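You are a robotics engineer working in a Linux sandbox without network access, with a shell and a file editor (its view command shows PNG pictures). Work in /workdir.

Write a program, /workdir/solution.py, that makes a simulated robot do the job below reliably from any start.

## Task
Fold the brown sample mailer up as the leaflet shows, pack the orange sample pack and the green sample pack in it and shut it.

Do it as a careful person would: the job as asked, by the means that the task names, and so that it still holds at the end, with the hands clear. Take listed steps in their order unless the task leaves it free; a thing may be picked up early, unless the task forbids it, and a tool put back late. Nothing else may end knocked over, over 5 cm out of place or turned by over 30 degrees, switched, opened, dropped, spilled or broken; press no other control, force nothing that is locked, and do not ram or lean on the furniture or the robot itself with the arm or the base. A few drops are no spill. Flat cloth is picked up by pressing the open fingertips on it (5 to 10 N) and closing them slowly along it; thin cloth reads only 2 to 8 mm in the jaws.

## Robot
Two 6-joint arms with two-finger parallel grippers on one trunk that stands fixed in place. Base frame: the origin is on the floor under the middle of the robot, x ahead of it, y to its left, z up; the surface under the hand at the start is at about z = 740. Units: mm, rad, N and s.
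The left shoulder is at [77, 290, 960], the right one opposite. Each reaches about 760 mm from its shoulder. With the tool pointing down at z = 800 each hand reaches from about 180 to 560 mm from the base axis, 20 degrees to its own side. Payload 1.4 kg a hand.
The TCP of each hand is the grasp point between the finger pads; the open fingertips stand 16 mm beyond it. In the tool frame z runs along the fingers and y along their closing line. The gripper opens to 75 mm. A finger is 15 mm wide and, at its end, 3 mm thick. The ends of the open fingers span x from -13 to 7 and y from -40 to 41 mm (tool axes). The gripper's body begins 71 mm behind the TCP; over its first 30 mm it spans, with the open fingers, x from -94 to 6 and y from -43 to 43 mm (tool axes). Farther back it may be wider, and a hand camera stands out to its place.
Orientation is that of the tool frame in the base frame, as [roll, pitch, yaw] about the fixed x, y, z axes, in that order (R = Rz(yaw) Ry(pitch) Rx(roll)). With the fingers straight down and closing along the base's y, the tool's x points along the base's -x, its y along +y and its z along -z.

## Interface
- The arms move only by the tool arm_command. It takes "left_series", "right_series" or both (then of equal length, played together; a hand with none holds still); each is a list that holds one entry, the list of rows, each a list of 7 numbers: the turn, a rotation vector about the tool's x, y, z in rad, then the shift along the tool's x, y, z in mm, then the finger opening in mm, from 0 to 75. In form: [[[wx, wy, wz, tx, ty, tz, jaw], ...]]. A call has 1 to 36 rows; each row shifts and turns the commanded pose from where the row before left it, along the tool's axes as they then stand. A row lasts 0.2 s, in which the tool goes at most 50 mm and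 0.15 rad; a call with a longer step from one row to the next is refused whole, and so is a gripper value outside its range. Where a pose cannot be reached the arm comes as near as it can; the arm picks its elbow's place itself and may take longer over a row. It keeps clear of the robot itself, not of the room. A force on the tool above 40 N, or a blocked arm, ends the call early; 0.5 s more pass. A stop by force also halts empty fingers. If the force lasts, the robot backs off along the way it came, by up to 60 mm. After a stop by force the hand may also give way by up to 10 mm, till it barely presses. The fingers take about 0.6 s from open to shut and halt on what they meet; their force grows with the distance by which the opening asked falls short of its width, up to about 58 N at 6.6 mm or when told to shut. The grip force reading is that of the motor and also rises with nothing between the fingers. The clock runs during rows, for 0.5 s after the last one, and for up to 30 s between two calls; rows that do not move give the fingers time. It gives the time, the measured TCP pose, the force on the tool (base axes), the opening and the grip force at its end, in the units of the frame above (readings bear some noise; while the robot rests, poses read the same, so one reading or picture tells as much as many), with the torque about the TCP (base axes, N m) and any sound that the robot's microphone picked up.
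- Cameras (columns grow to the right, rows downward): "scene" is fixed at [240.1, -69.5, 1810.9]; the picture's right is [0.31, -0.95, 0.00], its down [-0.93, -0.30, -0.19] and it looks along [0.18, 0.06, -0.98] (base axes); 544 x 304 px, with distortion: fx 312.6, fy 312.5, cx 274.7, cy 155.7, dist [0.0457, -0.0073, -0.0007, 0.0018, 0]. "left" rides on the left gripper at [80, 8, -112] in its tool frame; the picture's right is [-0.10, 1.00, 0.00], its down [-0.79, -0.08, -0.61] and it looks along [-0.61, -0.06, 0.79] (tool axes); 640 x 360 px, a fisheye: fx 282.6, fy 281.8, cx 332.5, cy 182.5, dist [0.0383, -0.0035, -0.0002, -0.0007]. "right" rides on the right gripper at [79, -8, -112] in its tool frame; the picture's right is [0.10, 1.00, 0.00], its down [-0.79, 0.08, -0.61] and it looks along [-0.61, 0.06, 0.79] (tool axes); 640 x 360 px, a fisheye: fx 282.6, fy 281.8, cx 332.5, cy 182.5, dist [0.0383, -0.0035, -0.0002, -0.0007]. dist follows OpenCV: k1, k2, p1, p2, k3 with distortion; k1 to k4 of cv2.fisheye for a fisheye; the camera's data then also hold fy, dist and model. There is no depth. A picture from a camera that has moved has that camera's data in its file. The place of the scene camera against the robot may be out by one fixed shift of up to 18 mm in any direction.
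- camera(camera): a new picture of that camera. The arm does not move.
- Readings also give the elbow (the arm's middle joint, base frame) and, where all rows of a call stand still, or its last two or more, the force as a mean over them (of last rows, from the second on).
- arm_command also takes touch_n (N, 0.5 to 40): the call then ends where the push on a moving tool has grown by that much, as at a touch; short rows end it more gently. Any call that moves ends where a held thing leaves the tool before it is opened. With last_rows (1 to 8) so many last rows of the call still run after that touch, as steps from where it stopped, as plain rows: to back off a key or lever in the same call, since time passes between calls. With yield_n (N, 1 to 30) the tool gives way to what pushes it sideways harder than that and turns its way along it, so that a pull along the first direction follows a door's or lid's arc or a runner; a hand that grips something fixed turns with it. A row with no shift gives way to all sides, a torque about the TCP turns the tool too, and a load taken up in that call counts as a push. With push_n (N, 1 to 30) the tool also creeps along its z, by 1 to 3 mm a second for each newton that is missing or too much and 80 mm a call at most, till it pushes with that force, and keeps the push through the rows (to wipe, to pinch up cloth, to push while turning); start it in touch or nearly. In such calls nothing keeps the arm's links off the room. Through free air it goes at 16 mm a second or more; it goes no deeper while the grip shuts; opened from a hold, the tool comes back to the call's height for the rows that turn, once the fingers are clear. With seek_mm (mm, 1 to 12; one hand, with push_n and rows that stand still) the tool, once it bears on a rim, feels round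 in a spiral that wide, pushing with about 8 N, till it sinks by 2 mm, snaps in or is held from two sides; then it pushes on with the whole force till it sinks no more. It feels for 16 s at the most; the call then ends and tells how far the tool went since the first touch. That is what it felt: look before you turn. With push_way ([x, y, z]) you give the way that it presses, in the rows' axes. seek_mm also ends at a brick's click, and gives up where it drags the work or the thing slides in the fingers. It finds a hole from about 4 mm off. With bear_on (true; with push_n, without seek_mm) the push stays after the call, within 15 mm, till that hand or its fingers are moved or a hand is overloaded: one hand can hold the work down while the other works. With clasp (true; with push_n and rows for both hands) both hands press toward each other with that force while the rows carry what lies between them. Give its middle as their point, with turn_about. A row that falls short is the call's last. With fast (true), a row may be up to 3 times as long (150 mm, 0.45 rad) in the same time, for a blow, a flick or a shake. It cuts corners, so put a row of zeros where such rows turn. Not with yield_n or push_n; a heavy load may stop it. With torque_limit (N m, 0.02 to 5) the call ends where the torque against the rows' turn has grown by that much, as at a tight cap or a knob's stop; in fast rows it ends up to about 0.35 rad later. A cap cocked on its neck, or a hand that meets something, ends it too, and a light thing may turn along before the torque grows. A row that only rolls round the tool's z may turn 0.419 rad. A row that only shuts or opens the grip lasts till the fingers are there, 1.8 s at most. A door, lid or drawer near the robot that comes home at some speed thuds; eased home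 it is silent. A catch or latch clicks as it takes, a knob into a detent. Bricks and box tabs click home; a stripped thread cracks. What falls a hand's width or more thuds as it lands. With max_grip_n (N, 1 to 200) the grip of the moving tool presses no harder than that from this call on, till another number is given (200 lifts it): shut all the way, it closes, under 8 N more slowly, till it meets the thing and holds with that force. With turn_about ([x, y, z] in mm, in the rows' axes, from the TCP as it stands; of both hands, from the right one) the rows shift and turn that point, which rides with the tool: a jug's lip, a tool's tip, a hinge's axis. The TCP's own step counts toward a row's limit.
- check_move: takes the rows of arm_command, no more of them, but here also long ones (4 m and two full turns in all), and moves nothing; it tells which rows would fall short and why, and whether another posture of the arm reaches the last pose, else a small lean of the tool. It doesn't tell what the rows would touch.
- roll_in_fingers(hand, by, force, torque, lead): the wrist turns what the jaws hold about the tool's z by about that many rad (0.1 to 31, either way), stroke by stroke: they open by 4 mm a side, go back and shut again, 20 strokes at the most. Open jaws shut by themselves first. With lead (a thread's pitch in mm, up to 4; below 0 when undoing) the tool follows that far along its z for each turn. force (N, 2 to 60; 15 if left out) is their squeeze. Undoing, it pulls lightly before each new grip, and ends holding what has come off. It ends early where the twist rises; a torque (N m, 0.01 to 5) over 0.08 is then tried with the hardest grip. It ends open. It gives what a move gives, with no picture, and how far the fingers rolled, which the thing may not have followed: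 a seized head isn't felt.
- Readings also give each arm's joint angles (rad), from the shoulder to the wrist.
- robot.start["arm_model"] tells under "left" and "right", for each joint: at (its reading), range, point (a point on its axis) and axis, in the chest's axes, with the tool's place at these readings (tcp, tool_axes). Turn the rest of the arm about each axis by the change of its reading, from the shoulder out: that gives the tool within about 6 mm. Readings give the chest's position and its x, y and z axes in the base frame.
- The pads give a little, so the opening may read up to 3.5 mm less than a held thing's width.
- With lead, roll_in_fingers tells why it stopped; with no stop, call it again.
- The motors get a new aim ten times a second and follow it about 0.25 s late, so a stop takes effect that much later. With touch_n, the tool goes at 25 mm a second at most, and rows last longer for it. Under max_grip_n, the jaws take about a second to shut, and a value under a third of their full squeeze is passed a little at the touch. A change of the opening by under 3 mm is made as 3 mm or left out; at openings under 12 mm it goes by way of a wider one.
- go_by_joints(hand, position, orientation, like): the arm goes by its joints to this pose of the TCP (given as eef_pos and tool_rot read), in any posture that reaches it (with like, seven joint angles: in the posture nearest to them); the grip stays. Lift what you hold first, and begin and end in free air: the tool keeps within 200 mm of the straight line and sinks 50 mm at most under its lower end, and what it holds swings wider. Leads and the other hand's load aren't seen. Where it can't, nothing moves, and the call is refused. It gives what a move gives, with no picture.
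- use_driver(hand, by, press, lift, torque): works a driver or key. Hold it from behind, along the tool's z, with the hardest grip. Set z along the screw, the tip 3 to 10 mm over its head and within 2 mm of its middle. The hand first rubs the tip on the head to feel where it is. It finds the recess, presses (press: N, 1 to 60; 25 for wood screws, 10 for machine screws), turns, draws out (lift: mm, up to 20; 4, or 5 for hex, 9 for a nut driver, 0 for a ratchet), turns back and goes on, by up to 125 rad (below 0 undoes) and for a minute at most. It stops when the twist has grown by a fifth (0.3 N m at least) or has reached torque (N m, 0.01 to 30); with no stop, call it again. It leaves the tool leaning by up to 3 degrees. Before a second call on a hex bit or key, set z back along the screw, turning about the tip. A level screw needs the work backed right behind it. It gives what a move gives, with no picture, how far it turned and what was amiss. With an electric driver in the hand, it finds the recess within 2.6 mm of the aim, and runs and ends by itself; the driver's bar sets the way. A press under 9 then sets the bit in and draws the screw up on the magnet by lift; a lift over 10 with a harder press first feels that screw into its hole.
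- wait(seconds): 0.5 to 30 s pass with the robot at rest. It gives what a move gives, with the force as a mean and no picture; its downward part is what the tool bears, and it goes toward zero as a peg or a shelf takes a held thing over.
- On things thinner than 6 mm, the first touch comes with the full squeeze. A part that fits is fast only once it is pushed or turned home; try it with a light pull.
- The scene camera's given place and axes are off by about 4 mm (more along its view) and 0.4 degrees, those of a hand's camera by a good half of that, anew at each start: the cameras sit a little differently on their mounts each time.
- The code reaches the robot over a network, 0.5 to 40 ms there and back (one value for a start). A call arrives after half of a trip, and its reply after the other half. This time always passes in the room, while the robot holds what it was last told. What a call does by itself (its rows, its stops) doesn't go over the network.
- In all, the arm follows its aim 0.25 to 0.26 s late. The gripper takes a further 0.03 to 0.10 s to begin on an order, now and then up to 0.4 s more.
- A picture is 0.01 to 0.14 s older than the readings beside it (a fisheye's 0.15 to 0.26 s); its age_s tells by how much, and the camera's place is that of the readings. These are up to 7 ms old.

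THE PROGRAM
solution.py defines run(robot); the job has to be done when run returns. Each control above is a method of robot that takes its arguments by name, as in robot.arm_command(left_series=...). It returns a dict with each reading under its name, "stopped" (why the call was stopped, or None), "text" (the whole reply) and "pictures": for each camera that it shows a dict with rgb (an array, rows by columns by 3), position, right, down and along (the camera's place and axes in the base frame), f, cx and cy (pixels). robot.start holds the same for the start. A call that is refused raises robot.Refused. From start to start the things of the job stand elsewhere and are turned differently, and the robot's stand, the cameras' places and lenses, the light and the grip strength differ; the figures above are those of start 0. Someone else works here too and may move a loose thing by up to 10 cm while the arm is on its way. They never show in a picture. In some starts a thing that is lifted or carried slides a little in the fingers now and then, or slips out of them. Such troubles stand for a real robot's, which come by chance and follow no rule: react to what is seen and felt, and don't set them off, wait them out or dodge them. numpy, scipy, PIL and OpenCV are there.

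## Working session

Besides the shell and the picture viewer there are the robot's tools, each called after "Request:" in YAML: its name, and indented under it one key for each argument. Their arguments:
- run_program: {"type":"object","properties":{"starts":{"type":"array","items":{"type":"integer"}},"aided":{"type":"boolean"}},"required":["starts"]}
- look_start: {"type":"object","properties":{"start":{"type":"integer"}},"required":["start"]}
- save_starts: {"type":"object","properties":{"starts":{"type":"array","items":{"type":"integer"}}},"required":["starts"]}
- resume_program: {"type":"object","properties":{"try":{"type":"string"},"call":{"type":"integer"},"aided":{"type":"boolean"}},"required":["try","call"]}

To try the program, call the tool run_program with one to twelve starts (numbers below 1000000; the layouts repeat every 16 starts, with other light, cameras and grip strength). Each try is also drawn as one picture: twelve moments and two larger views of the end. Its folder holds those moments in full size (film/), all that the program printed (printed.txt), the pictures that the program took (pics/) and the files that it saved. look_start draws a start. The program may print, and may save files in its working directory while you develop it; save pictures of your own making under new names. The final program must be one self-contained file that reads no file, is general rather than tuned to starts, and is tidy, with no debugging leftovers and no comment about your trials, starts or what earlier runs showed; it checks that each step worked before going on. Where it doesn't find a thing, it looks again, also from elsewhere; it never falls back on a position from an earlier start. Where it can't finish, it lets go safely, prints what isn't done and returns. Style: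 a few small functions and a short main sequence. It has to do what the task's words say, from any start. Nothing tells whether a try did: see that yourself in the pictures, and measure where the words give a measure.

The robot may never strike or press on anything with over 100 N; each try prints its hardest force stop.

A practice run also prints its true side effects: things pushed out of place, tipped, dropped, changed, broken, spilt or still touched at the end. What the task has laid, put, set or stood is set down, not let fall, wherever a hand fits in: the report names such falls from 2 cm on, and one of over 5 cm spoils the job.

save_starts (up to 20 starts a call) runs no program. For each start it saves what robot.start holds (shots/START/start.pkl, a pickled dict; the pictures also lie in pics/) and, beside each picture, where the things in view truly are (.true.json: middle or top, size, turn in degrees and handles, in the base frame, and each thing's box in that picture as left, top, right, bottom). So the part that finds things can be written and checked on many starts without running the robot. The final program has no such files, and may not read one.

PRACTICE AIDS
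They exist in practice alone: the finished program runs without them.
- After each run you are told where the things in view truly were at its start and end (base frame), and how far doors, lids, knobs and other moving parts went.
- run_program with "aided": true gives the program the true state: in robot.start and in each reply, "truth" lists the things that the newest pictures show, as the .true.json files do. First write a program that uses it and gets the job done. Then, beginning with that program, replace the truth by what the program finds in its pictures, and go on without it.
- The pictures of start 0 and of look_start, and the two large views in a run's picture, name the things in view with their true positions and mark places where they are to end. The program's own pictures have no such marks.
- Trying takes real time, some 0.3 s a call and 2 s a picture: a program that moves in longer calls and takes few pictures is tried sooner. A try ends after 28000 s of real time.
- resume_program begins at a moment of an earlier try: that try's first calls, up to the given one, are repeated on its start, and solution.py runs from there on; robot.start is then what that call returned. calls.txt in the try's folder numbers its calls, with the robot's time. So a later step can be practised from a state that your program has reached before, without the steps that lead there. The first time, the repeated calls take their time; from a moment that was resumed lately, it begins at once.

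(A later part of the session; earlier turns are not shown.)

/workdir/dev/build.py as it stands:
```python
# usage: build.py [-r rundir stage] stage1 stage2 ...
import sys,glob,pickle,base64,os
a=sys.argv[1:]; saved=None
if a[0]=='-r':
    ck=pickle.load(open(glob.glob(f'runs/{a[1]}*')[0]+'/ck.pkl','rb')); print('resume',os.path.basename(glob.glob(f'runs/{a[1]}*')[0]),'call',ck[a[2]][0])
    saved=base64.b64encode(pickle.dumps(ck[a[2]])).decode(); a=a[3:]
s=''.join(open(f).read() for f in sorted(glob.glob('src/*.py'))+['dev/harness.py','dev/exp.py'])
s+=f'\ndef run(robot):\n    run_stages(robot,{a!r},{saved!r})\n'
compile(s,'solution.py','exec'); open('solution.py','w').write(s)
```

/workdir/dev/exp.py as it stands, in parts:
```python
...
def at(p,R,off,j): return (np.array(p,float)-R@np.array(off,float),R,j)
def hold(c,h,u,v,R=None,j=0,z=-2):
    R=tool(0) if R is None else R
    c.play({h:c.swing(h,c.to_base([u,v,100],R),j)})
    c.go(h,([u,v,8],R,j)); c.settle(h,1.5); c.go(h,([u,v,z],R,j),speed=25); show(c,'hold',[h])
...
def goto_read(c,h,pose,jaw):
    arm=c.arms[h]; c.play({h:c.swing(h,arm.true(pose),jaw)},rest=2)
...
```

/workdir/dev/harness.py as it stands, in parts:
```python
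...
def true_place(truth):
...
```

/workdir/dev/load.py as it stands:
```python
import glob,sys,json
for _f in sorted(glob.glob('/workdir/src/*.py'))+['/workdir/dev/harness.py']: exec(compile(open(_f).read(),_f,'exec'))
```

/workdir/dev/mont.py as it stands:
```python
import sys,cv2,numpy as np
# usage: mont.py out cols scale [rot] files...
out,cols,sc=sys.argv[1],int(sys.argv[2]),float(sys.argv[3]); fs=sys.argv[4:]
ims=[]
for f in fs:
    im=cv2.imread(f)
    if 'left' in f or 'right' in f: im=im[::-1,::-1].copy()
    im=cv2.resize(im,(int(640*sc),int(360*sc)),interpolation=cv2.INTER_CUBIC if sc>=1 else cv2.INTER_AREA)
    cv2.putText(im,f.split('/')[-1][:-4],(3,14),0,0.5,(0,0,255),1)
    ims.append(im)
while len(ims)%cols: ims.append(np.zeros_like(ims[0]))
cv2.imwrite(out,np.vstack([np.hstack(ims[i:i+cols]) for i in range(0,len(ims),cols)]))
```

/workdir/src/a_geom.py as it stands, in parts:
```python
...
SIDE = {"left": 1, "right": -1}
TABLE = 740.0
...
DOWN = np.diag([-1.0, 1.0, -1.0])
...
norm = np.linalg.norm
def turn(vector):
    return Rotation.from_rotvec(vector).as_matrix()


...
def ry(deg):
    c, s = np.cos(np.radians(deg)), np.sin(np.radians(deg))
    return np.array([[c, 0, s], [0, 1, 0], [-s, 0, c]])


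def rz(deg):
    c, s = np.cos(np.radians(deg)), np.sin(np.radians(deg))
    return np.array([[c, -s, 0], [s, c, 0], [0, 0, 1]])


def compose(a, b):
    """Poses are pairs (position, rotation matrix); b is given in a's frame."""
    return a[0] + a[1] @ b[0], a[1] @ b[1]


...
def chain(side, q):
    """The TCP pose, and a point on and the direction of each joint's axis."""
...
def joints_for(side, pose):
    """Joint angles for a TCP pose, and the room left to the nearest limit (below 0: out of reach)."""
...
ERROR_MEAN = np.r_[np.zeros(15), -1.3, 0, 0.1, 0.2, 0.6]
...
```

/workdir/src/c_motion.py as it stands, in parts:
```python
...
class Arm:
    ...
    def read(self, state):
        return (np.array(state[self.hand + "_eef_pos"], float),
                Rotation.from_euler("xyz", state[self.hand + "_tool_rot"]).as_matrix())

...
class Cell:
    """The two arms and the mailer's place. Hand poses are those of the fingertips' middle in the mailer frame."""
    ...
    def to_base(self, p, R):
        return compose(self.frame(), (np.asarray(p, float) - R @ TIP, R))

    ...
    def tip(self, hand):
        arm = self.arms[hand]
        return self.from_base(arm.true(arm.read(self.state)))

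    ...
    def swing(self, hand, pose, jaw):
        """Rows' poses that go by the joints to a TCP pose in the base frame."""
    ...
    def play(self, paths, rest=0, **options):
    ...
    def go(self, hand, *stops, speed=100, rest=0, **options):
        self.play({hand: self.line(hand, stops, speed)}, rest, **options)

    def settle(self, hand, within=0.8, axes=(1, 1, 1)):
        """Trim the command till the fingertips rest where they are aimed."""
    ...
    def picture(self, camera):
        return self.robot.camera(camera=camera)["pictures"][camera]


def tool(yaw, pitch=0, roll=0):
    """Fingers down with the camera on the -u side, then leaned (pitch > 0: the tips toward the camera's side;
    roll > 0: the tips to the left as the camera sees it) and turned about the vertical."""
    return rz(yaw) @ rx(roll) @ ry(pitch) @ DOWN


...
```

```bash
cd /workdir && cat > dev/c4.py <<'EOF'
exec(open('/workdir/dev/load.py').read())
S=pickle.load(open('dev/colS.pkl','rb'))
A=[d for d in S if 'other' in d['m'][1]]
def frames(side,pose):
    q=joints_for(side,pose)[0]; _,pts,_=chain(side,q)
    r1 = rz(-side * q[0]); r2 = r1 @ ry(q[1]); r3 = r2 @ ry(q[2] - 90); r4 = r3 @ ry(q[3])
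    return np.array([pose[0],pts[3],pts[2]]),np.array([pose[1],r4,r3])
FR=[np.array(x) for x in zip(*[frames(-1,(d['p'],d['R'])) for d in A])]; FL=[np.array(x) for x in zip(*[frames(1,d['other']) for d in A])]
jr=np.array([d['jaw'] for d in A]); jl=np.array([d['ojaw'] for d in A])
# frame, finger?, a, b, r
C=[(0,1,[0,2,12],[-5,10,-55],8),(0,1,[-5,3,8],[-55,10,-55],8),
   (0,0,[-75,-25,-86],[-75,25,-86],20),(0,0,[-12,-25,-86],[-12,25,-86],20),
   (0,0,[-44,0,-100],[-44,0,-166],32),(0,0,[80,-8,-115],[80,8,-115],22),(0,0,[0,0,-100],[80,0,-120],8),
   (1,0,[0,-20,0],[0,20,0],35),(1,0,[74,0,-30],[74,0,30],32),(1,0,[0,0,0],[74,0,0],32),(2,0,[30,0,60],[245,0,60],32)]
x0=np.array([[*a,*b,r] for _,_,a,b,r in C],float)
def caps(F,j,x,usej):
    a=[];b=[];r=[]
    for (f,fin,_,_,_),v in zip(C,x):
        for s in ((1,-1) if fin else (1,)):
            off=np.zeros((len(j),3)); off[:,1]=s*(j if usej is None else usej)/2*fin
            a.append(F[0][:,f]+np.einsum('nij,nj->ni',F[1][:,f],v[:3]*[1,s,1]+off)); b.append(F[0][:,f]+np.einsum('nij,nj->ni',F[1][:,f],v[3:6]*[1,s,1]+off)); r.append(v[6])
    return np.stack(a,1),np.stack(b,1),np.array(r)
def segd(p,q,r,s):
    d1=q-p;d2=s-r;w=p-r; a=(d1*d1).sum(-1)+1e-9;e=(d2*d2).sum(-1)+1e-9;f=(d2*w).sum(-1);c=(d1*w).sum(-1);b=(d1*d2).sum(-1)
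    u=np.clip((b*f-c*e)/(a*e-b*b+1e-6),0,1); t=np.clip((b*u+f)/e,0,1); u=np.clip((b*t-c)/a,0,1)
    return norm(w+d1*u[...,None]-d2*t[...,None],axis=-1)
for usej in (None,0,75):
    def D(x):
        a,b,r=caps(FR,jr,x,usej); c,d,_=caps(FL,jl,x,usej)
        return segd(a[:,:,None],b[:,:,None],c[:,None],d[:,None])-r[:,None]-r
    print(usej,'initial',np.percentile(D(x0).min((1,2)),[0,10,50,90,100]))
    r=least_squares(lambda x:np.r_[D(x0+x.reshape(x0.shape)).min((1,2)),x*0.1],np.zeros(x0.size),loss='soft_l1',f_scale=2,max_nfev=40)
    x=x0+r.x.reshape(x0.shape); print(r.cost,np.percentile(r.fun[:len(A)],[0,5,25,50,75,95,100])); 
    d=D(x); idx=np.array(np.unravel_index(d.reshape(len(A),-1).argmin(1),d.shape[1:])); print(np.bincount(idx.ravel())); print(x)
EOF
python3 dev/c4.py
```

```text
None initial [-45.7 -26.6  -8.8  25.7  61. ]
1420.0180213098265 [-11.5  -5.8  -1.6  -0.1   2.    7.5  17.2]
[ 46  45  64  79  76  34   9  31  37  52 267  38  24]
[[   6.3  -12.7   34.2   -3.3   36.   -73.4    1.6]
 [  12.9    8.5   11.6  -96.4   26.7  -57.9    1.6]
 [ -95.4  -46.4  -75.9  -87.3   45.8  -93.6    4.3]
 [ -11.6  -24.1  -90.1  -27.9   64.2  -72.9    1.1]
 [ -37.1   -3.5 -104.5  -35.    -5.5 -166.5    2.6]
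 [  81.7   -2.5  -98.7   88.4   -0.2 -139.7    4.3]
 [  -7.4   12.7  -98.8  107.7    0.4 -130.9    0.3]
 [  10.4   -9.    11.3    3.5    5.8   -7.2   41.2]
 [  36.4    8.    -7.9   71.8   -2.    72.2   32.4]
 [  -0.1    2.3    0.8   77.8   -1.3    9.3   29.7]
 [  30.8   11.3   72.2  236.3    2.6   64.7   40. ]]
0 initial [-45.7 -24.5  -2.1  29.8  76. ]
1841.025951947705 [-17.8  -7.1  -1.8  -0.2   1.9   8.3  25.9]
[ 30  40  62  41 121  35  15  24  53  47 284  29  21]
[[   6.3  -21.7   98.5   -2.5   21.7  -68.9    0.6]
 [  21.2   28.7   37.9  -53.6   14.   -41.7    1.1]
 [ -86.8  -69.   -64.2  -93.1   53.5  -68.2    2.7]
 [  -8.   -52.2  -85.8  -33.9   61.   -74.     1.1]
 [ -20.3   -2.9 -104.1  -47.6  -37.6 -154.1    2.7]
 [  76.5   -8.1  -91.1   74.3    4.5 -110.2    3.5]
 [  -1.6   -4.2 -113.7  112.5    5.2 -133.1    1.8]
 [  13.7   -1.5   15.2    2.     0.   -10.1   41.3]
 [  52.1    3.9   -9.6   75.6   -1.8   76.4   30.7]
 [   0.5   -1.7    4.7  106.6   14.8   -1.8   13.8]
 [  29.7    9.3   82.7  244.6    3.    62.    39.5]]
75 initial [-45.7 -27.  -12.1  21.7  61. ]
1628.449331057176 [-16.7  -5.9  -1.7  -0.1   1.9   7.6  23.9]
[ 41  24  94  81  78  42  17  52  31  43 262  16  21]
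[[   2.4   -0.9   11.6   -6.5    8.1  -63.9    1.3]
 [  29.5    5.6   65.2  -83.9   17.   -87.6    1.8]
 [ -96.5  -40.9  -58.1 -100.9   35.4  -75.9    1.8]
 [ -31.3  -49.9  -68.7   -1.7   38.1  -89.3    1.4]
 [ -56.6   -8.1 -112.8   -4.    -2.7 -144.1    3.5]
 [  79.7   -0.1 -103.7  106.8    6.3 -138.     4.7]
 [  -3.2    6.2 -107.6   70.2   -7.5 -136.7    4.1]
 [  -1.4  -10.9   10.2    2.5    7.8   -5.3   38.8]
 [  55.9    5.7   -8.2   71.8   -1.6   76.4   30.2]
 [   1.1  -39.9   17.5  106.7  -29.1  -19.3    2.6]
 [  31.5   10.5   85.5  247.9    1.9   67.6   38.6]]
```

```bash
cd /workdir && python3 - <<'EOF'
s=open('dev/c4.py').read()
s=s.replace("for usej in (None,0,75):","hand=np.array([c[0]==0 for c in C for _ in range(1+c[1])]); HH=1000*np.outer(hand,hand)\nfor usej in (None,):")
s=s.replace("-r[:,None]-r\n","-r[:,None]-r+HH\n").replace("(1,0,[74,0,-30],[74,0,30],32)","(1,0,[74,0,0],[74,0,70],32)")
open('dev/c4.py','w').write(s)
EOF
python3 dev/c4.py; ls runs/013_start14/film; ls runs/004_start14/pics | head -50
```

```text
None initial [-26.   -8.8   4.5  19.2  70.9]
1923.324456005871 [-18.5  -6.5  -2.5  -0.    2.2   6.6  80.2]
[ 16   5  34  40  44   9  10  62  12  73 371 102  24]
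[[  -7.5   -3.     1.7  -11.    18.7  -67.5   17.3]
 [  -0.1   -1.1   -6.2  -85.7   16.3  -65.1   15.4]
 [ -74.5  -26.8  -75.   -75.6   24.6  -76.8   23.8]
 [ -17.8  -20.8  -83.4  -39.3   25.8  -73.5   26.1]
 [ -52.6    7.5  -99.8  -47.9    3.1 -167.2   26.8]
 [  84.6   -4.5 -108.7   95.     0.3 -134.2    7.4]
 [  -1.3    5.7 -123.8   78.9   -6.5 -120.9    4.2]
 [   5.7   -7.2    6.6    7.3    0.9   -9.    43.5]
 [  39.5    5.1   -6.2   72.2   -0.7   72.5   33. ]
 [  -0.5    2.4    1.3   77.7   -1.2   -0.4   33.6]
 [  31.2   -8.7   47.5  234.6    6.9   71.5   38.7]]
00_41s.png
01_53s.png
02_59s.png
03_74s.png
04_86s.png
05_102s.png
06_108s.png
07_124s.png
08_140s.png
09_157s.png
10_167s.png
11_187s.png
000_left.json
000_left.png
000_right.json
000_right.png
000_scene.json
000_scene.png
002_scene.json
002_scene.png
004_left.json
004_left.png
007_left.json
007_left.png
009_left.json
009_left.png
011_left.json
011_left.png
014_left.json
014_left.png
016_left.json
016_left.png
018_left.json
018_left.png
021_left.json
021_left.png
023_left.json
023_left.png
025_left.json
025_left.png
028_left.json
028_left.png
030_left.json
030_left.png
032_left.json
032_left.png
034_left.json
034_left.png
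037_left.json
037_left.png
039_left.json
039_left.png
041_left.json
041_left.png
044_left.json
044_left.png
046_left.json
046_left.png
048_left.json
048_left.png
050_left.json
050_left.png
```

```bash
cd /workdir && cat >> dev/exp.py <<'EOF'
def look_arm(c):
    R=tool(90,-60); print(joints_for(-1,(np.array([380,-130,980.]),R)))
    goto_read(c,'right',(np.array([380,-130,980.]),R),75)
    for R,j in ((tool(0),0),(tool(-90),0),(tool(-90),75),(tool(0,-40),30)):
        goto_read(c,'left',(np.array([400,130,860.]),R),j); c.picture('right')
EOF
python3 dev/build.py -r 010 begin look_arm
```

```text
resume 010_start14 call 29
```

Request:
resume_program:
  try: "010_start14"
  call: 29

```text
start 14: the program ran to its end; ended at 61 s after 10 calls; force stops 0; side effects: none; picture: runs/014_start14/film.png
truly, at the start (base frame, mm): brown sample mailer middle [376.0, -46.0, 741.0], turned -94.0 degrees; orange sample pack middle [389.0, 332.0, 749.0], turned -132.0 degrees; brown sample mailer inside top [380.0, -47.0, 743.0], turned -94.0 degrees; green sample pack middle [453.0, -280.0, 749.0], turned -113.0 degrees; brown sample mailer left front ear middle [294.0, 83.0, 741.0], turned to -0.0 degrees (shut 90.0, open 0.0); brown sample mailer front wall middle [283.0, -39.0, 741.0], turned to 0.0 degrees (shut 90.0, open 0.0); brown sample mailer left outer wall middle [386.0, 83.0, 741.0], turned to 0.0 degrees (shut 90.0, open 0.0); brown sample mailer left wall top middle [389.0, 118.0, 741.0], turned to 0.0 degrees (shut 90.0, open 0.0); brown sample mailer left inner wall middle [391.0, 152.0, 741.0], turned to 0.0 degrees (shut 90.0, open 0.0); brown sample mailer left back ear middle [477.0, 69.0, 741.0], turned to 0.0 degrees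 (shut 90.0, open 0.0); brown sample mailer right inner wall middle [361.0, -245.0, 741.0], turned to 0.0 degrees (shut 90.0, open 0.0); brown sample mailer right front ear middle [275.0, -161.0, 741.0], turned to -0.0 degrees (shut 90.0, open 0.0); brown sample mailer back wall middle [469.0, -54.0, 741.0], turned to -0.0 degrees (shut 90.0, open 0.0); brown sample mailer right wall top middle [363.0, -211.0, 741.0], turned to 0.0 degrees (shut 90.0, open 0.0); brown sample mailer right outer wall middle [366.0, -176.0, 741.0], turned to 0.0 degrees (shut 90.0, open 0.0); brown sample mailer left lid wing middle [569.0, 50.0, 741.0], turned to 0.0 degrees (shut 90.0, open 0.0)
truly, at the end (base frame, mm): brown sample mailer middle [376.0, -46.0, 741.0], turned -94.0 degrees; orange sample pack middle [389.0, 332.0, 749.0], turned -132.0 degrees; brown sample mailer inside top [380.0, -47.0, 743.0], turned -94.0 degrees; green sample pack middle [453.0, -280.0, 749.0], turned -113.0 degrees; brown sample mailer left wall top middle [389.0, 118.0, 741.0], turned to 0.0 degrees (shut 90.0, open 0.0); brown sample mailer left inner wall middle [391.0, 152.0, 741.0], turned to 0.0 degrees (shut 90.0, open 0.0); brown sample mailer left outer wall middle [386.0, 83.0, 741.0], turned to 0.0 degrees (shut 90.0, open 0.0); brown sample mailer left back ear middle [477.0, 69.0, 741.0], turned to 0.0 degrees (shut 90.0, open 0.0); brown sample mailer left front ear middle [294.0, 83.0, 741.0], turned to -0.0 degrees (shut 90.0, open 0.0); brown sample mailer left lid wing middle [569.0, 50.0, 741.0], turned to 0.0 degrees (shut 90.0, open 0.0); brown sample mailer back wall middle [469.0, -54.0, 741.0], turned to -0.0 degrees (shut 90.0, open 0.0); brown sample mailer front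 wall middle [283.0, -39.0, 741.0], turned to 0.0 degrees (shut 90.0, open 0.0); brown sample mailer right outer wall middle [366.0, -176.0, 741.0], turned to 0.0 degrees (shut 90.0, open 0.0); brown sample mailer right wall top middle [363.0, -211.0, 741.0], turned to 0.0 degrees (shut 90.0, open 0.0); brown sample mailer right back ear middle [458.0, -175.0, 741.0], turned to 0.0 degrees (shut 90.0, open 0.0); brown sample mailer right front ear middle [275.0, -161.0, 741.0], turned to -0.0 degrees (shut 90.0, open 0.0)
truly, parts that move: brown sample mailer left front ear turns from 90 (shut) to 0 (open) degrees: -0 at the start, -0 to -0 on the way, -0 at the end; brown sample mailer front wall turns from 90 (shut) to 0 (open) degrees: 0 at the start, 0 to 0 on the way, 0 at the end; brown sample mailer left outer wall turns from 90 (shut) to 0 (open) degrees: 0 at the start, 0 to 0 on the way, 0 at the end; brown sample mailer left wall top turns from 90 (shut) to 0 (open) degrees: 0 at the start, 0 to 0 on the way, 0 at the end; brown sample mailer left inner wall turns from 90 (shut) to 0 (open) degrees: 0 at the start, 0 to 0 on the way, 0 at the end; brown sample mailer left back ear turns from 90 (shut) to 0 (open) degrees: 0 at the start, 0 to 0 on the way, 0 at the end; brown sample mailer right inner wall turns from 90 (shut) to 0 (open) degrees: 0 at the start, 0 to 0 on the way, 0 at the end; brown sample mailer right front ear turns from 90 (shut) to 0 (open) degrees: -0 at the start, -0 to -0 on the way, -0 at the end
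== look_arm call 29 t 43.0
(array([  8.5,   8.2, 106.6,  50.8,  31.1, -73.3]), np.float64(29.07949740287316))
39 after look_arm:
```

```bash
cd /workdir && python3 dev/mont.py v/a.png 2 1.2 runs/014_start14/pics/*right.png
```

```text
(no output)
```

View /workdir/v/a.png

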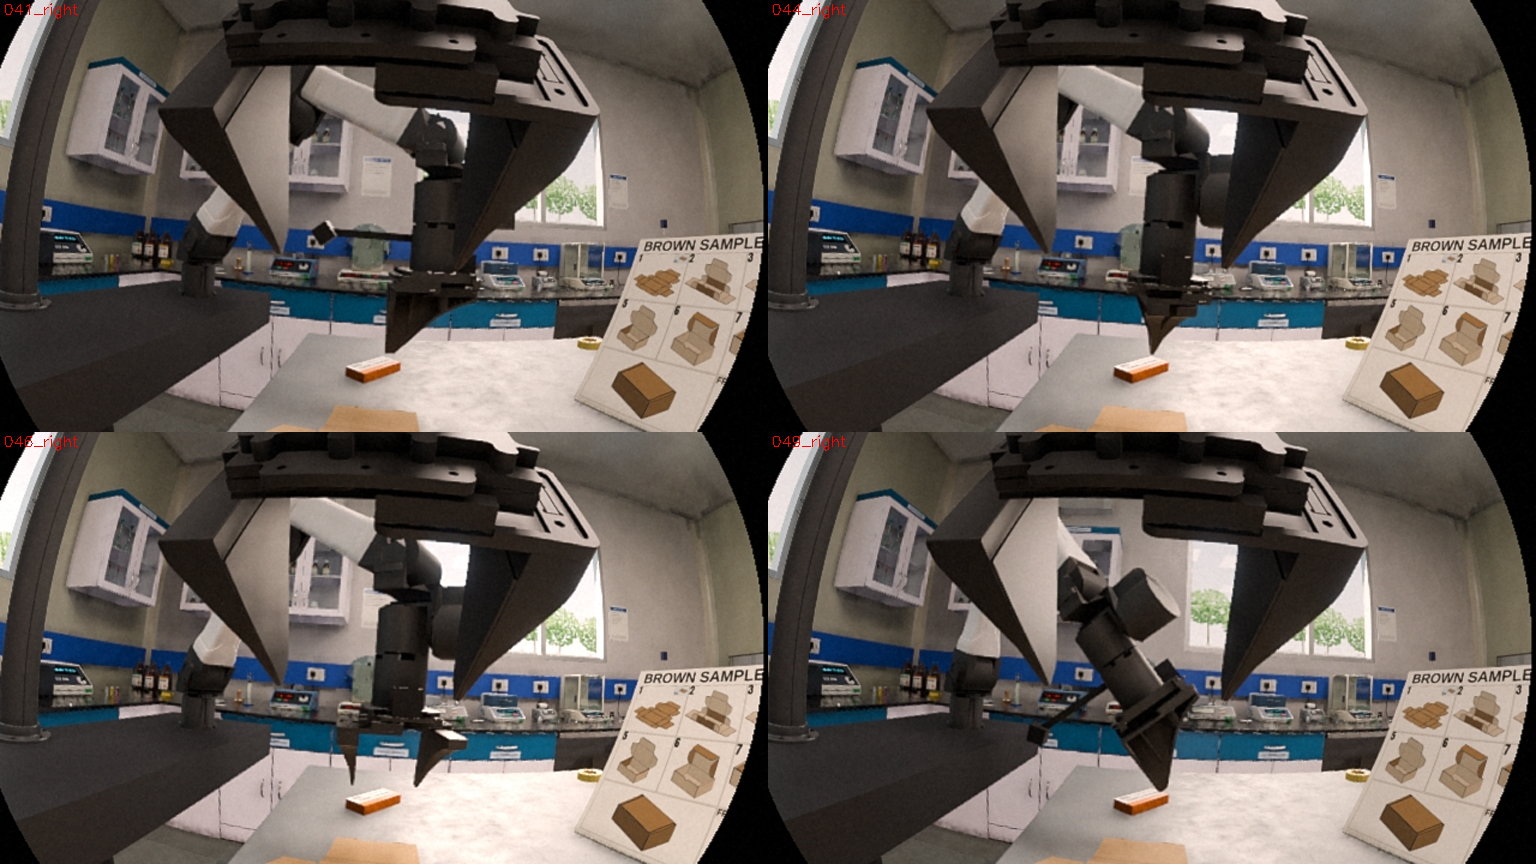

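```bash
cd /workdir && cat > dev/model.py <<'EOF'
# ---- offline collision model
CAPS=[(0,1,[0,1,14],[-2,12,-58],4),(0,1,[-5,1,14],[-62,12,-56],4),(0,1,[0,14,-60],[-70,14,-62],10),
   (0,0,[-82,-32,-80],[-82,32,-80],12),(0,0,[-6,-32,-80],[-6,32,-80],12),(0,0,[-82,32,-80],[-6,32,-80],12),(0,0,[-82,-32,-80],[-6,-32,-80],12),
   (0,0,[-44,0,-100],[-44,0,-166],31),(0,0,[84,-8,-118],[84,8,-118],14),(0,0,[-20,0,-125],[80,0,-120],5),
   (1,0,[5.7,-7,6.6],[7,1,-9],43.5),(1,0,[45,0,-6],[72,0,72.5],33),(1,0,[0,0,0],[77,0,0],33),(2,0,[31,0,60],[240,0,67],40)]
ISHAND=np.array([c[0]==0 for c in CAPS for _ in range(1+c[1])])
def arm_caps(side,pose,jaw):
    q=joints_for(side,pose)[0]; _,pts,_=chain(side,q)
    r3 = rz(-side * q[0]) @ ry(q[1]) @ ry(q[2] - 90); F=[pose,(pts[3],r3@ry(q[3])),(pts[2],r3)]
    a=[];b=[];r=[]
    for f,fin,p,q_,rad in CAPS:
        for s in ((1,-1) if fin else (1,)):
            off=np.array([0,s*jaw/2*fin,0]); a.append(F[f][0]+F[f][1]@(np.multiply(p,[1,s,1])+off)); b.append(F[f][0]+F[f][1]@(np.multiply(q_,[1,s,1])+off)); r.append(rad)
    return np.array(a),np.array(b),np.array(r)
def segd(p,q,r,s):
    d1=q-p;d2=s-r;w=p-r; a=(d1*d1).sum(-1)+1e-9;e=(d2*d2).sum(-1)+1e-9;f=(d2*w).sum(-1);c=(d1*w).sum(-1);b=(d1*d2).sum(-1)
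    u=np.clip((b*f-c*e)/(a*e-b*b+1e-6),0,1); t=np.clip((b*u+f)/e,0,1); u=np.clip((b*t-c)/a,0,1)
    return norm(w+d1*u[...,None]-d2*t[...,None],axis=-1)
def arm_gap(pl,jl,pr,jr):
    a,b,r=arm_caps(1,pl,jl); c,d,_=arm_caps(-1,pr,jr)
    D=segd(a[:,None],b[:,None],c[None],d[None])-r[:,None]-r-8*(ISHAND[:,None]^ISHAND[None])
    return D.min()
BS=np.array([[-12,-2.2,-3.4,30.2],[-76,-43,-59.4,16],[-25.2,26.4,-56.8,32.1],[-25.2,-26.4,-56.8,32.1],[72.6,2.4,-124.9,17.5],[-69.4,41.1,-68.4,19.7],[-44,0,-166,30]])
def body_gap(pose):
    X=pose[0]+BS[:,:3]@pose[1].T; dx=X[:,0]-175.6; dz=np.maximum(X[:,2]-858.8,804.3-X[:,2])
    return (np.hypot(np.maximum(dx,0),np.maximum(dz,0))+np.minimum(np.maximum(dx,dz),0)-BS[:,3]).min()
def table_gap(side,pose,jaw):
    a,b,r=arm_caps(side,pose,jaw); return (np.minimum(a[:,2],b[:,2])-r)[4:].min()-TABLE
EOF
cat > dev/dry.py <<'EOF'
# usage: dry.py x y yaw stage...   (ideal robot, prints limits and clearances)
exec(open('/workdir/dev/load.py').read()); exec(open('/workdir/dev/model.py').read()); exec(open('/workdir/dev/exp.py').read())
class Fake:
    Refused=Exception; truth=None; n=0; dry=True
    def __init__(s):
        s.pose={h:(np.array([290.0,420*SIDE[h],970]),DOWN) for h in SIDE}; s.jaw={h:75 for h in SIDE}; s.t=0; s.start=s.state(); s.worst={}
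    def state(s):
        d={'stopped':None,'time':s.t,'text':'','pictures':{k:None for k in('left','right','scene')}}
        for h in SIDE:
            d[h+'_eef_pos']=s.pose[h][0]; d[h+'_tool_rot']=Rotation.from_matrix(s.pose[h][1]).as_euler('xyz'); d[h+'_finger_gap']=s.jaw[h]; d[h+'_wrist_force']=[0,0,0]
        return d
    def arm_command(s,**kw):
        hs=[h for h in SIDE if h+'_series' in kw]; s.n+=1; s.t+=0.5
        for i in range(len(kw[hs[0]+'_series'][0])):
            s.t+=0.2; w={}
            for h in hs:
                r=kw[h+'_series'][0][i]; s.pose[h]=compose(s.pose[h],(np.array(r[3:6]),turn(r[:3]))); s.jaw[h]=r[6]
                w['body']=min(w.get('body',999),body_gap(s.pose[h])); w['room'+h[0]]=joints_for(SIDE[h],s.pose[h])[1]; w['table']=min(w.get('table',999),table_gap(SIDE[h],s.pose[h],r[6]))
            w['arm']=arm_gap(s.pose['left'],s.jaw['left'],s.pose['right'],s.jaw['right'])
            for k in w: s.worst[k]=min(s.worst.get(k,999),w[k])
        return s.state()
    def wait(s,seconds): s.t+=seconds; return s.state()
    def camera(s,camera): return s.state()
def show(c,label='',hands=(),cams=()):
    bad={k:int(v) for k,v in c.robot.worst.items() if v<(12 if k[:4]!='room' else 5)}
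    if bad: print(label,bad)
    c.robot.worst={}
def angles(c):
    import collections; return collections.defaultdict(float)
if __name__=='__main__':
    ERROR_MEAN*=0
    c=Cell(Fake()); c.place=np.array(sys.argv[1:4],float)
    for name in sys.argv[4:]: eval(name if '(' in name else name+'(c)'); show(c,'end '+name)
    print('time',round(c.robot.t))
EOF
cat >> dev/exp.py <<'EOF'
def crease_test(c):
    hold(c,'left',10,50,tool(0,0,-40),z=-7)
    h='right'; R=tool(90); v=-60
    c.play({h:c.swing(h,c.to_base([-110,v,120],R),0)})
    c.go(h,([-133,v,4],R,0)); c.settle(h,1.5)
    c.go(h,([-132,v,-1.5],R,0),([-116,v,-1.5],R,0),([-115,v,4],R,0),speed=15); show(c,'edge',[h])
    for t in (15,30,45):
        c.go(h,([-61.5-62.5*np.cos(np.radians(t))+9,v,62.5*np.sin(np.radians(t))],R,0),speed=30); show(c,t,[h])
    R=tool(90,-15)
    for t in (60,90,90,110,130,150,165):
        r=45/np.sin(np.radians(min(t,90)))
        arc=lambda t:[-61.5-r*np.cos(np.radians(t))-5*np.sin(np.radians(t)),v,1.5+r*np.sin(np.radians(t))-2*np.cos(np.radians(t))]
        ts=list(range(90,t,15))+[t]
        c.go(h,*[(arc(a),R,0) for a in ts],speed=50); show(c,('in',t),[h])
        c.go(h,*[(arc(a),R,0) for a in ts[::-1]],([-112,v,44],R,0),([-135,v,44],R,0),speed=80); print('   out',angles(c)['F'],end=' ')
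        c.robot.wait(seconds=5); print(angles(c)['F'],end=' ')
        if t in(90,165): c.robot.wait(seconds=30); print(angles(c)['F'],end=' ')
        print()
        a=np.radians(angles(c)['F'])
        if a<0.8:
            c.go(h,([-135,v,max(0,62.5*np.sin(a)-5)],R,0),([-61.5-62.5*np.cos(a)+8,v,max(0,62.5*np.sin(a)-5)],R,0),([-97,v,42],R,0),speed=30)
    c.picture('left');c.picture('right');c.picture('scene')
EOF
python3 dev/dry.py 376 -46 -4 crease_test | grep -v out; python3 dev/build.py -r 010 begin crease_test
```

```text
edge {'body': 5}
('in', 90) {'body': 5}
('in', 90) {'body': 5}
('in', 110) {'body': 5}
('in', 130) {'body': 5}
('in', 150) {'body': 5}
('in', 165) {'body': 5}
end crease_test {'body': 5}
time 206
resume 010_start14 call 29
```

Request:
resume_program:
  try: "010_start14"
  call: 29
  aided: true

```text
start 14: the program ran to its end; ended at 257 s after 49 calls; force stops 0; side effects: sample mailer is still touched; picture: runs/015_start14/film.png
truly, at the start (base frame, mm): brown sample mailer middle [376.0, -46.0, 741.0], turned -94.0 degrees; orange sample pack middle [389.0, 332.0, 749.0], turned -132.0 degrees; brown sample mailer inside top [380.0, -47.0, 743.0], turned -94.0 degrees; green sample pack middle [453.0, -280.0, 749.0], turned -113.0 degrees; brown sample mailer left front ear middle [294.0, 83.0, 741.0], turned to -0.0 degrees (shut 90.0, open 0.0); brown sample mailer front wall middle [283.0, -39.0, 741.0], turned to 0.0 degrees (shut 90.0, open 0.0); brown sample mailer left outer wall middle [386.0, 83.0, 741.0], turned to 0.0 degrees (shut 90.0, open 0.0); brown sample mailer left wall top middle [389.0, 118.0, 741.0], turned to 0.0 degrees (shut 90.0, open 0.0); brown sample mailer left inner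 wall middle [391.0, 152.0, 741.0], turned to 0.0 degrees (shut 90.0, open 0.0); brown sample mailer left back ear middle [477.0, 69.0, 741.0], turned to 0.0 degrees (shut 90.0, open 0.0); brown sample mailer right inner wall middle [361.0, -245.0, 741.0], turned to 0.0 degrees (shut 90.0, open 0.0); brown sample mailer right front ear middle [275.0, -161.0, 741.0], turned to -0.0 degrees (shut 90.0, open 0.0); brown sample mailer back wall middle [469.0, -54.0, 741.0], turned to -0.0 degrees (shut 90.0, open 0.0); brown sample mailer right wall top middle [363.0, -211.0, 741.0], turned to 0.0 degrees (shut 90.0, open 0.0); brown sample mailer right outer wall middle [366.0, -176.0, 741.0], turned to 0.0 degrees (shut 90.0, open 0.0); brown sample mailer left lid wing middle [569.0, 50.0, 741.0], turned to 0.0 degrees (shut 90.0, open 0.0)
truly, at the end (base frame, mm): brown sample mailer middle [378.0, -50.0, 741.0], turned -93.0 degrees; orange sample pack middle [389.0, 332.0, 749.0], turned -132.0 degrees; brown sample mailer inside top [382.0, -51.0, 743.0], turned -93.0 degrees; green sample pack middle [453.0, -280.0, 749.0], turned -113.0 degrees; brown sample mailer left outer wall middle [385.0, 79.0, 742.0], turned to 0.0 degrees (shut 90.0, open 0.0); brown sample mailer right front ear middle [279.0, -167.0, 742.0], turned to -0.0 degrees (shut 90.0, open 0.0); brown sample mailer front wall middle [285.0, -45.0, 742.0], turned to 0.9 degrees (shut 90.0, open 0.0); brown sample mailer back wall middle [471.0, -56.0, 741.0], turned to -0.0 degrees (shut 90.0, open 0.0); brown sample mailer left back ear middle [477.0, 66.0, 742.0], turned to 0.0 degrees (shut 90.0, open 0.0); brown sample mailer left wall top middle [388.0, 114.0, 742.0], turned to -0.0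 degrees (shut 90.0, open 0.0); brown sample mailer left front ear middle [293.0, 77.0, 742.0], turned to -0.0 degrees (shut 90.0, open 0.0); brown sample mailer right outer wall middle [370.0, -180.0, 741.0], turned to -0.0 degrees (shut 90.0, open 0.0); brown sample mailer left inner wall middle [390.0, 148.0, 742.0], turned to 0.0 degrees (shut 90.0, open 0.0); brown sample mailer right wall top middle [368.0, -215.0, 741.0], turned to -0.0 degrees (shut 90.0, open 0.0); brown sample mailer right inner wall middle [365.0, -249.0, 741.0], turned to 0.0 degrees (shut 90.0, open 0.0); brown sample mailer left lid wing middle [569.0, 49.0, 742.0], turned to 0.0 degrees (shut 90.0, open 0.0)
truly, parts that move: brown sample mailer left front ear turns from 90 (shut) to 0 (open) degrees: -0 at the start, -0 to -0 on the way, -0 at the end; brown sample mailer front wall turns from 90 (shut) to 0 (open) degrees: 0 at the start, 0 to 0.9 on the way, 0.9 at the end; brown sample mailer left outer wall turns from 90 (shut) to 0 (open) degrees: 0 at the start, 0 to 0 on the way, 0 at the end; brown sample mailer left wall top turns from 90 (shut) to 0 (open) degrees: 0 at the start, 0 to 0 on the way, -0 at the end; brown sample mailer left inner wall turns from 90 (shut) to 0 (open) degrees: 0 at the start, 0 to 0 on the way, 0 at the end; brown sample mailer left back ear turns from 90 (shut) to 0 (open) degrees: 0 at the start, 0 to 0 on the way, 0 at the end; brown sample mailer right inner wall turns from 90 (shut) to 0 (open) degrees: 0 at the start, 0 to 0 on the way, 0 at the end; brown sample mailer right front ear turns from 90 (shut) to 0 (open) degrees: -0 at the start, -0 to -0 on the way, -0 at the end
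== crease_test call 29 t 43.0
35 hold: L[10.7 48.1 1.1] e[ 0.7 -1.9 8.1] f[-3 2 7] g0 |box [-0.1 -0.9 -0.2] z1 t0| 
40 edge: R[-117.1 -59.4 4.6] e[-2.1 0.6 0.6] f[-1 1 -3] g0 |box [ 1.2 -2.6 0.2] z0 t0| F=0
41 15: R[-114.9 -58.2 15.8] e[-2.1 1.8 -0.4] f[-1 0 -3] g0 |box [ 1.2 -2.6 0.2] z0 t0| F=0
42 30: R[-108. -57. 31.4] e[-1.4 3. 0.1] f[-1 1 -3] g0 |box [ 1.2 -2.6 0.2] z0 t0| F=0
43 45: R[-97.1 -56.7 45.5] e[-0.4 3.3 1.3] f[ 0 2 -2] g0 |box [ 1.2 -2.6 0.2] z0 t0| F=0
44 ('in', 60): R[-91.3 -64.6 46.1] e[ 0.5 -4.6 0.6] f[ 2 2 -1] g0 |box [ 1.2 -2.6 0.2] z0 t0| F=0
   out 0.6 0.6 
48 ('in', 90): R[-65.9 -60.5 45.9] e[ 0.6 -0.5 -0.6] f[-2 -1 0] g0 |box [ 1.4 -3.4 0.4] z0 t0| F=0
   out 0.8 0.7 0.7 
53 ('in', 90): R[-66.4 -59. 46.1] e[ 0.1 1. -0.4] f[-2 -1 1] g0 |box [ 1.7 -3.6 0.4] z0 t0| F=0
   out 0.8 0.8 0.8 
58 ('in', 110): R[-51.1 -59.9 43.6] e[-0.3 0.1 -0.9] f[-4 -1 1] g0 |box [ 1.7 -3.6 0.4] z0 t0| F=0
   out 0.8 0.8 
62 ('in', 130): R[-34.8 -58.1 37.4] e[1.6 1.9 0.1] f[-3 -2 2] g0 |box [ 1.7 -3.6 0.4] z0 t0| F=0
   out 0.8 0.8 
66 ('in', 150): R[-24.8 -60.1 24.9] e[ 0.2 -0.1 -0.8] f[-3 -1 1] g0 |box [ 1.9 -3.6 0.6] z0 t0| F=0
   out 0.9 0.9 
70 ('in', 165): R[-18.6 -58.7 14.8] e[ 0.7 1.3 -0.3] f[-3 -1 1] g0 |box [ 1.9 -3.6 0.6] z0 t0| F=0
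   out 0.9 0.9 0.9 
78 after crease_test: |box [ 1.9 -3.9 0.7] z0 t0| F=0
```

```bash
cd /workdir && head -8 runs/015_start14/printed.txt
```

```text
== crease_test call 29 t 43.0
35 hold: L[10.7 48.1 1.1] e[ 0.7 -1.9 8.1] f[-3 2 7] g0 |box [-0.1 -0.9 -0.2] z1 t0| 
40 edge: R[-117.1 -59.4 4.6] e[-2.1 0.6 0.6] f[-1 1 -3] g0 |box [ 1.2 -2.6 0.2] z0 t0| F=0
41 15: R[-114.9 -58.2 15.8] e[-2.1 1.8 -0.4] f[-1 0 -3] g0 |box [ 1.2 -2.6 0.2] z0 t0| F=0
42 30: R[-108. -57. 31.4] e[-1.4 3. 0.1] f[-1 1 -3] g0 |box [ 1.2 -2.6 0.2] z0 t0| F=0
43 45: R[-97.1 -56.7 45.5] e[-0.4 3.3 1.3] f[ 0 2 -2] g0 |box [ 1.2 -2.6 0.2] z0 t0| F=0
44 ('in', 60): R[-91.3 -64.6 46.1] e[ 0.5 -4.6 0.6] f[ 2 2 -1] g0 |box [ 1.2 -2.6 0.2] z0 t0| F=0
   out 0.6 0.6 
```

```bash
cd /workdir && cat >> dev/exp.py <<'EOF'
def sync(c):
    if c.robot.truth: c.place=true_place(c.robot.truth)
def lift_test(c):
    hold(c,'left',0,-20,tool(-30,0,-30),z=-10)
    h='right'; v=-60
    c.play({h:c.swing(h,c.to_base([-110,v,120],tool(90)),0)})
    for name,R,off,j in [('closed0',tool(90),[0,-3,0],0),('closed10',tool(90,0,-10),[0,-3,0],0),('closed20',tool(90,0,-20),[0,-3,0],0),('open0',tool(90),[0,15,0],30),('open10',tool(90,0,-10),[0,15,0],30)]:
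      for z,pre in ((-2,5),(-2,10),(-4,12)):
        sync(c)
        c.go(h,at([-130,v,15],R,off,j),at([-130,v,4],R,off,j)); c.settle(h,1.0)
        log=[]
        for u,zz in ((-129,z),(-124+pre,z),(-124+pre,1),(-124+pre,4),(-123+pre,9)):
            c.go(h,at([u,v,zz],R,off,j),speed=15); log.append('%s %s %.0f|'%((c.tip(h)[0]+R@off)[::2],np.round(c.state[h+'_wrist_force'][::2]).astype(int),angles(c)['F']))
        print(name,z,pre,' '.join(' '.join(log).split()),true_place(c.robot.truth)-c.place if c.robot.truth else '')
    show(c)
EOF
python3 dev/dry.py 376 -46 -4 lift_test | tail -3;  python3 dev/dry.py 420 -46 -4 lift_test | tail -3; python3 -c "
exec(open('dev/load.py').read()); print(tool(90,0,-10))"
```

```text
open10 -4 12 [-129.2 -7.5] [0 0] 0| [-114.3 -6.8] [0 0] 0| [-113.2 0.7] [0 0] 0| [-113.2 3.7] [0 0] 0| [-112.3 8.7] [0 0] 0| 
 {'body': -20, 'arm': 7}
time 158
open10 -4 12 [-129.3 -7.8] [0 0] 0| [-114.3 -7.1] [0 0] 0| [-113. 0.7] [0 0] 0| [-113. 3.7] [0 0] 0| [-112.1 8.7] [0 0] 0| 
 {'arm': 4}
time 160
[[-0.  -1.   0.2]
 [-1.   0.  -0. ]
 [ 0.  -0.2 -1. ]]
```

```bash
cd /workdir && python3 - <<'EOF'
s=open('dev/exp.py').read()
s=s.replace("""    hold(c,'left',0,-20,tool(-30,0,-30),z=-10)
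""","""    hold(c,'left',0,-10,tool(-30,0,-35),z=-10)
""")
s+='''
def drag_test(c):
    hold(c,'left',30,0,tool(-30),j=75,z=-3)
    c.go('left',([85,15,-3],None,None),speed=40); show(c,'drag',['left']); c.go('left',([85,15,60],None,None)); sync(c)
    if not c.robot.truth: c.place+=[55,10,0]
'''
open('dev/exp.py','w').write(s)
EOF
python3 dev/dry.py 376 -46 -4 drag_test lift_test | tail -3; python3 dev/build.py -r 010 begin drag_test lift_test
```

```text
open10 -2 10 [-129.3 -6. ] [0 0] 0| [-115.9 -5.1] [0 0] 0| [-114.6 0.9] [0 0] 0| [-114.6 3.9] [0 0] 0| [-113.8 8.8] [0 0] 0| 
open10 -4 12 [-129.3 -8. ] [0 0] 0| [-114.2 -7.2] [0 0] 0| [-112.9 0.8] [0 0] 0| [-112.9 3.8] [0 0] 0| [-112. 8.8] [0 0] 0| 
time 172
resume 010_start14 call 29
```

Request:
resume_program:
  try: "010_start14"
  call: 29
  aided: true

```text
start 14: the program ran to its end; ended at 200 s after 147 calls; force stops 0; side effects: sample mailer is still touched; picture: runs/016_start14/film.png
truly, at the start (base frame, mm): brown sample mailer middle [376.0, -46.0, 741.0], turned -94.0 degrees; orange sample pack middle [389.0, 332.0, 749.0], turned -132.0 degrees; brown sample mailer inside top [380.0, -47.0, 743.0], turned -94.0 degrees; green sample pack middle [453.0, -280.0, 749.0], turned -113.0 degrees; brown sample mailer left front ear middle [294.0, 83.0, 741.0], turned to -0.0 degrees (shut 90.0, open 0.0); brown sample mailer front wall middle [283.0, -39.0, 741.0], turned to 0.0 degrees (shut 90.0, open 0.0); brown sample mailer left outer wall middle [386.0, 83.0, 741.0], turned to 0.0 degrees (shut 90.0, open 0.0); brown sample mailer left wall top middle [389.0, 118.0, 741.0], turned to 0.0 degrees (shut 90.0, open 0.0); brown sample mailer left inner wall middle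 [391.0, 152.0, 741.0], turned to 0.0 degrees (shut 90.0, open 0.0); brown sample mailer left back ear middle [477.0, 69.0, 741.0], turned to 0.0 degrees (shut 90.0, open 0.0); brown sample mailer right inner wall middle [361.0, -245.0, 741.0], turned to 0.0 degrees (shut 90.0, open 0.0); brown sample mailer right front ear middle [275.0, -161.0, 741.0], turned to -0.0 degrees (shut 90.0, open 0.0); brown sample mailer back wall middle [469.0, -54.0, 741.0], turned to -0.0 degrees (shut 90.0, open 0.0); brown sample mailer right wall top middle [363.0, -211.0, 741.0], turned to 0.0 degrees (shut 90.0, open 0.0); brown sample mailer right outer wall middle [366.0, -176.0, 741.0], turned to 0.0 degrees (shut 90.0, open 0.0); brown sample mailer left lid wing middle [569.0, 50.0, 741.0], turned to 0.0 degrees (shut 90.0, open 0.0)
truly, at the end (base frame, mm): brown sample mailer middle [387.0, -33.0, 741.0], turned -94.0 degrees; orange sample pack middle [389.0, 332.0, 749.0], turned -132.0 degrees; brown sample mailer inside top [391.0, -33.0, 743.0], turned -94.0 degrees; green sample pack middle [453.0, -280.0, 749.0], turned -113.0 degrees; brown sample mailer right front ear middle [288.0, -149.0, 742.0], turned to 0.0 degrees (shut 90.0, open 0.0); brown sample mailer front wall middle [295.0, -26.0, 742.0], turned to 0.7 degrees (shut 90.0, open 0.0); brown sample mailer back wall middle [480.0, -39.0, 741.0], turned to 0.0 degrees (shut 90.0, open 0.0); brown sample mailer right outer wall middle [379.0, -162.0, 742.0], turned to 0.0 degrees (shut 90.0, open 0.0); brown sample mailer left outer wall middle [396.0, 97.0, 742.0], turned to 0.0 degrees (shut 90.0, open 0.0); brown sample mailer right wall top middle [376.0, -197.0, 742.0], turned to -0.0 degrees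 (shut 90.0, open 0.0); brown sample mailer right back ear middle [471.0, -161.0, 742.0], turned to 0.0 degrees (shut 90.0, open 0.0); brown sample mailer left back ear middle [487.0, 83.0, 742.0], turned to 0.0 degrees (shut 90.0, open 0.0); brown sample mailer left front ear middle [304.0, 96.0, 742.0], turned to 0.0 degrees (shut 90.0, open 0.0); brown sample mailer left wall top middle [399.0, 132.0, 742.0], turned to -0.0 degrees (shut 90.0, open 0.0); brown sample mailer right inner wall middle [374.0, -231.0, 742.0], turned to -0.0 degrees (shut 90.0, open 0.0); brown sample mailer lid middle [571.0, -45.0, 741.0], turned to -0.0 degrees (shut 90.0, open 0.0)
truly, parts that move: brown sample mailer left front ear turns from 90 (shut) to 0 (open) degrees: -0 at the start, -0 to -0 on the way, 0 at the end; brown sample mailer front wall turns from 90 (shut) to 0 (open) degrees: 0 at the start, 0 to 6.8 on the way, 0.7 at the end; brown sample mailer left outer wall turns from 90 (shut) to 0 (open) degrees: 0 at the start, 0 to 0 on the way, 0 at the end; brown sample mailer left wall top turns from 90 (shut) to 0 (open) degrees: 0 at the start, 0 to 0 on the way, -0 at the end; brown sample mailer left inner wall turns from 90 (shut) to 0 (open) degrees: 0 at the start, 0 to 0 on the way, -0 at the end; brown sample mailer left back ear turns from 90 (shut) to 0 (open) degrees: 0 at the start, 0 to 0 on the way, 0 at the end; brown sample mailer right inner wall turns from 90 (shut) to 0 (open) degrees: 0 at the start, 0 to 0 on the way, -0 at the end; brown sample mailer right front ear turns from 90 (shut) to 0 (open) degrees: -0 at the start, -0 to -0 on the way, 0 at the end
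 lift_test call 35 t 54.3
LIMIT left [39. 77. 19. 83. 83. -2.] 0.5 [427. -17. 813.]
38 hold: L[ -2.6 -12.9 0.1] e[-2.6 -2.9 10.1] f[-1 5 11] g0 |box [-2.5 -3. 0.2] z0 t0| 
closed0 -2 5 [-130.3 -1.8] [-3 7] 0| [-120.1 -1.5] [-3 3] 0| [-119.6 1.1] [-2 -2] 1| [-119. 4.2] [ 1 -2] 1| [-118.3 8.5] [-1 -2] 1| [-0.5 -0.8  0.3]
closed0 -2 10 [-130.1 -1.8] [-1 9] 1| [-124.1 -1.5] [-6 5] 1| [-119.2 0.3] [-1 -3] 2| [-119. 3.3] [-1 -2] 4| [-115.2 8.1] [ 0 -2] 1| [0. 0. 0.]
closed0 -4 12 [-130. -2.] [-1 12] 1| [-119.5 -1.5] [-5 2] 1| [-118.4 2. ] [-1 -4] 3| [-117.7 5.7] [-2 -2] 4| [-110.6 10.2] [ 0 -2] 1| [ 0.2 -0.5  0. ]
closed10 -2 5 [-129.9 -0.9] [-1 10] 1| [-128.8 -1. ] [-7 12] 1| [-122.3 1.3] [ 0 -2] 1| [-120.6 4. ] [ 0 -4] 1| [-118.6 9.3] [ 0 -3] 1| [-0.2 -0.2  0. ]
closed10 -2 10 [-129. -0.6] [-1 7] 1| [-127.1 -1. ] [-7 12] 1| [-119.9 1.6] [ 1 -2] 1| [-119.7 2.7] [-2 -2] 1| [-115.1 9.3] [ 0 -3] 1| [ 0.  -0.2 -0. ]
closed10 -4 12 [-130.6 -1.3] [-4 21] 1| [-128.5 -1.9] [-10 24] 1| [-119.8 0.3] [-1 -1] 1| [-119.7 1.5] [-1 -4] 1| [-114.5 8. ] [-1 -3] 1| [0. 0. 0.]
closed20 -2 5 [-129. 0.1] [-6 13] 1| [-128. -0.5] [-11 20] 1| [-122.5 1.5] [-1 1] 1| [-121.3 3.3] [ 0 -3] 1| [-119.8 8.1] [ 0 -3] 1| [-0.2 -0.2  0.1]
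closed20 -2 10 [-129.1 -0.7] [-7 17] 1| [-127.2 -1. ] [-15 26] 1| [-127.4 -0. ] [-10 14] 1| [-121.1 1.9] [-1 -3] 1| [-116.7 6.7] [-1 -2] 1| [0. 0. 0.]
closed20 -4 12 [-130.1 -0.7] [-8 21] 1| [-128.1 -1.8] [-17 31] 1| [-128. -0.] [-11 13] 1| [-121.3 1.5] [-2 0] 1| [-117.5 6.1] [ 0 -2] 1| [0. 0. 0.]
open0 -2 5 [-131.5 0.5] [-2 16] -0| [-129.8 0.9] [-7 17] -0| [-129.3 2.3] [-1 2] -0| [-124.1 3. ] [-1 -2] -0| [-120.4 6.4] [ 1 -2] 0| [-0.2  0.   0.2]
open0 -2 10 [-129.9 1. ] [-3 10] -0| [-127.7 1.5] [-7 13] -0| [-117.1 2.6] [ 1 -2] -0| [-114.2 4.5] [ 1 -2] 0| [-112.7 8.9] [-1 -2] 0| [ 0.  -0.2 -0.1]
open0 -4 12 [-128.6 0.7] [-1 16] -0| [-126.2 1.3] [-7 14] -0| [-115.1 2.8] [ 1 -1] -0| [-111.5 4.8] [-1 -2] 0| [-110.7 9.3] [-1 -3] 0| [0. 0. 0.]
open10 -2 5 [-129.8 -1.1] [ 0 11] 0| [-128.4 -1.7] [-6 10] 0| [-123.2 0.7] [ 0 -3] 0| [-120.9 3.6] [-1 -3] 0| [-119.5 7.7] [-1 -2] 0| [ 0.  -0.2  0. ]
open10 -2 10 [-128.5 -1. ] [-2 5] 0| [-121.7 -1.4] [-5 5] 0| [-120.4 0.5] [ 0 -3] 1| [-120.3 2.8] [-2 -5] 3| [-114.7 9.7] [ 1 -1] 1| [ 0.  -0.2 -0. ]
open10 -4 12 [-129.5 -1.2] [ 0 12] 1| [-127.1 -2.6] [-7 17] 1| [-120.7 -0.7] [-1 -3] 1| [-120.4 2.6] [-2 -4] 3| [-120. 6.4] [-3 -4] 7| [0. 0. 0.]
175 : |box [0. 0. 0.] z0 t0| F=6
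176 after lift_test: |box [ 0. -0.2 0.1] z0 t0| F=0
```

```bash
cd /workdir && head -12 runs/016_start14/printed.txt
```

```text
== drag_test call 29 t 43.0
LIMIT left [33. 62. 29. 87. 89. -2.] 0.8 [446.  52. 891.]
LIMIT left [37. 66. 24. 88. 89.  0.] -0.3 [433.  20. 879.]
LIMIT left [41. 70. 19. 89. 89.  2.] -1.2 [416. -10. 866.]
LIMIT left [45. 74. 15. 90. 89.  4.] -1.6 [396. -38. 852.]
32 hold: L[30.5 0.6 0.8] e[0.5 0.6 3.8] f[ 0 -1 9] g75 |box [-0.1 0.1 -0.2] z0 t0| 
LIMIT left [44. 86. 14. 79. 89.  4.] -2.2 [413. -47. 753.]
LIMIT left [44. 86. 14. 79. 89.  3.] -6.3 [420. -46. 753.]
LIMIT left [43. 86. 14. 79. 89.  3.] -10.4 [427. -44. 753.]
LIMIT left [43. 86. 14. 79. 89.  2.] -14.6 [434. -43. 753.]
LIMIT left [42. 86. 14. 79. 89.  1.] -18.9 [441. -42. 753.]
LIMIT left [41. 86. 14. 79. 89.  1.] -23.3 [448. -40. 753.]
```

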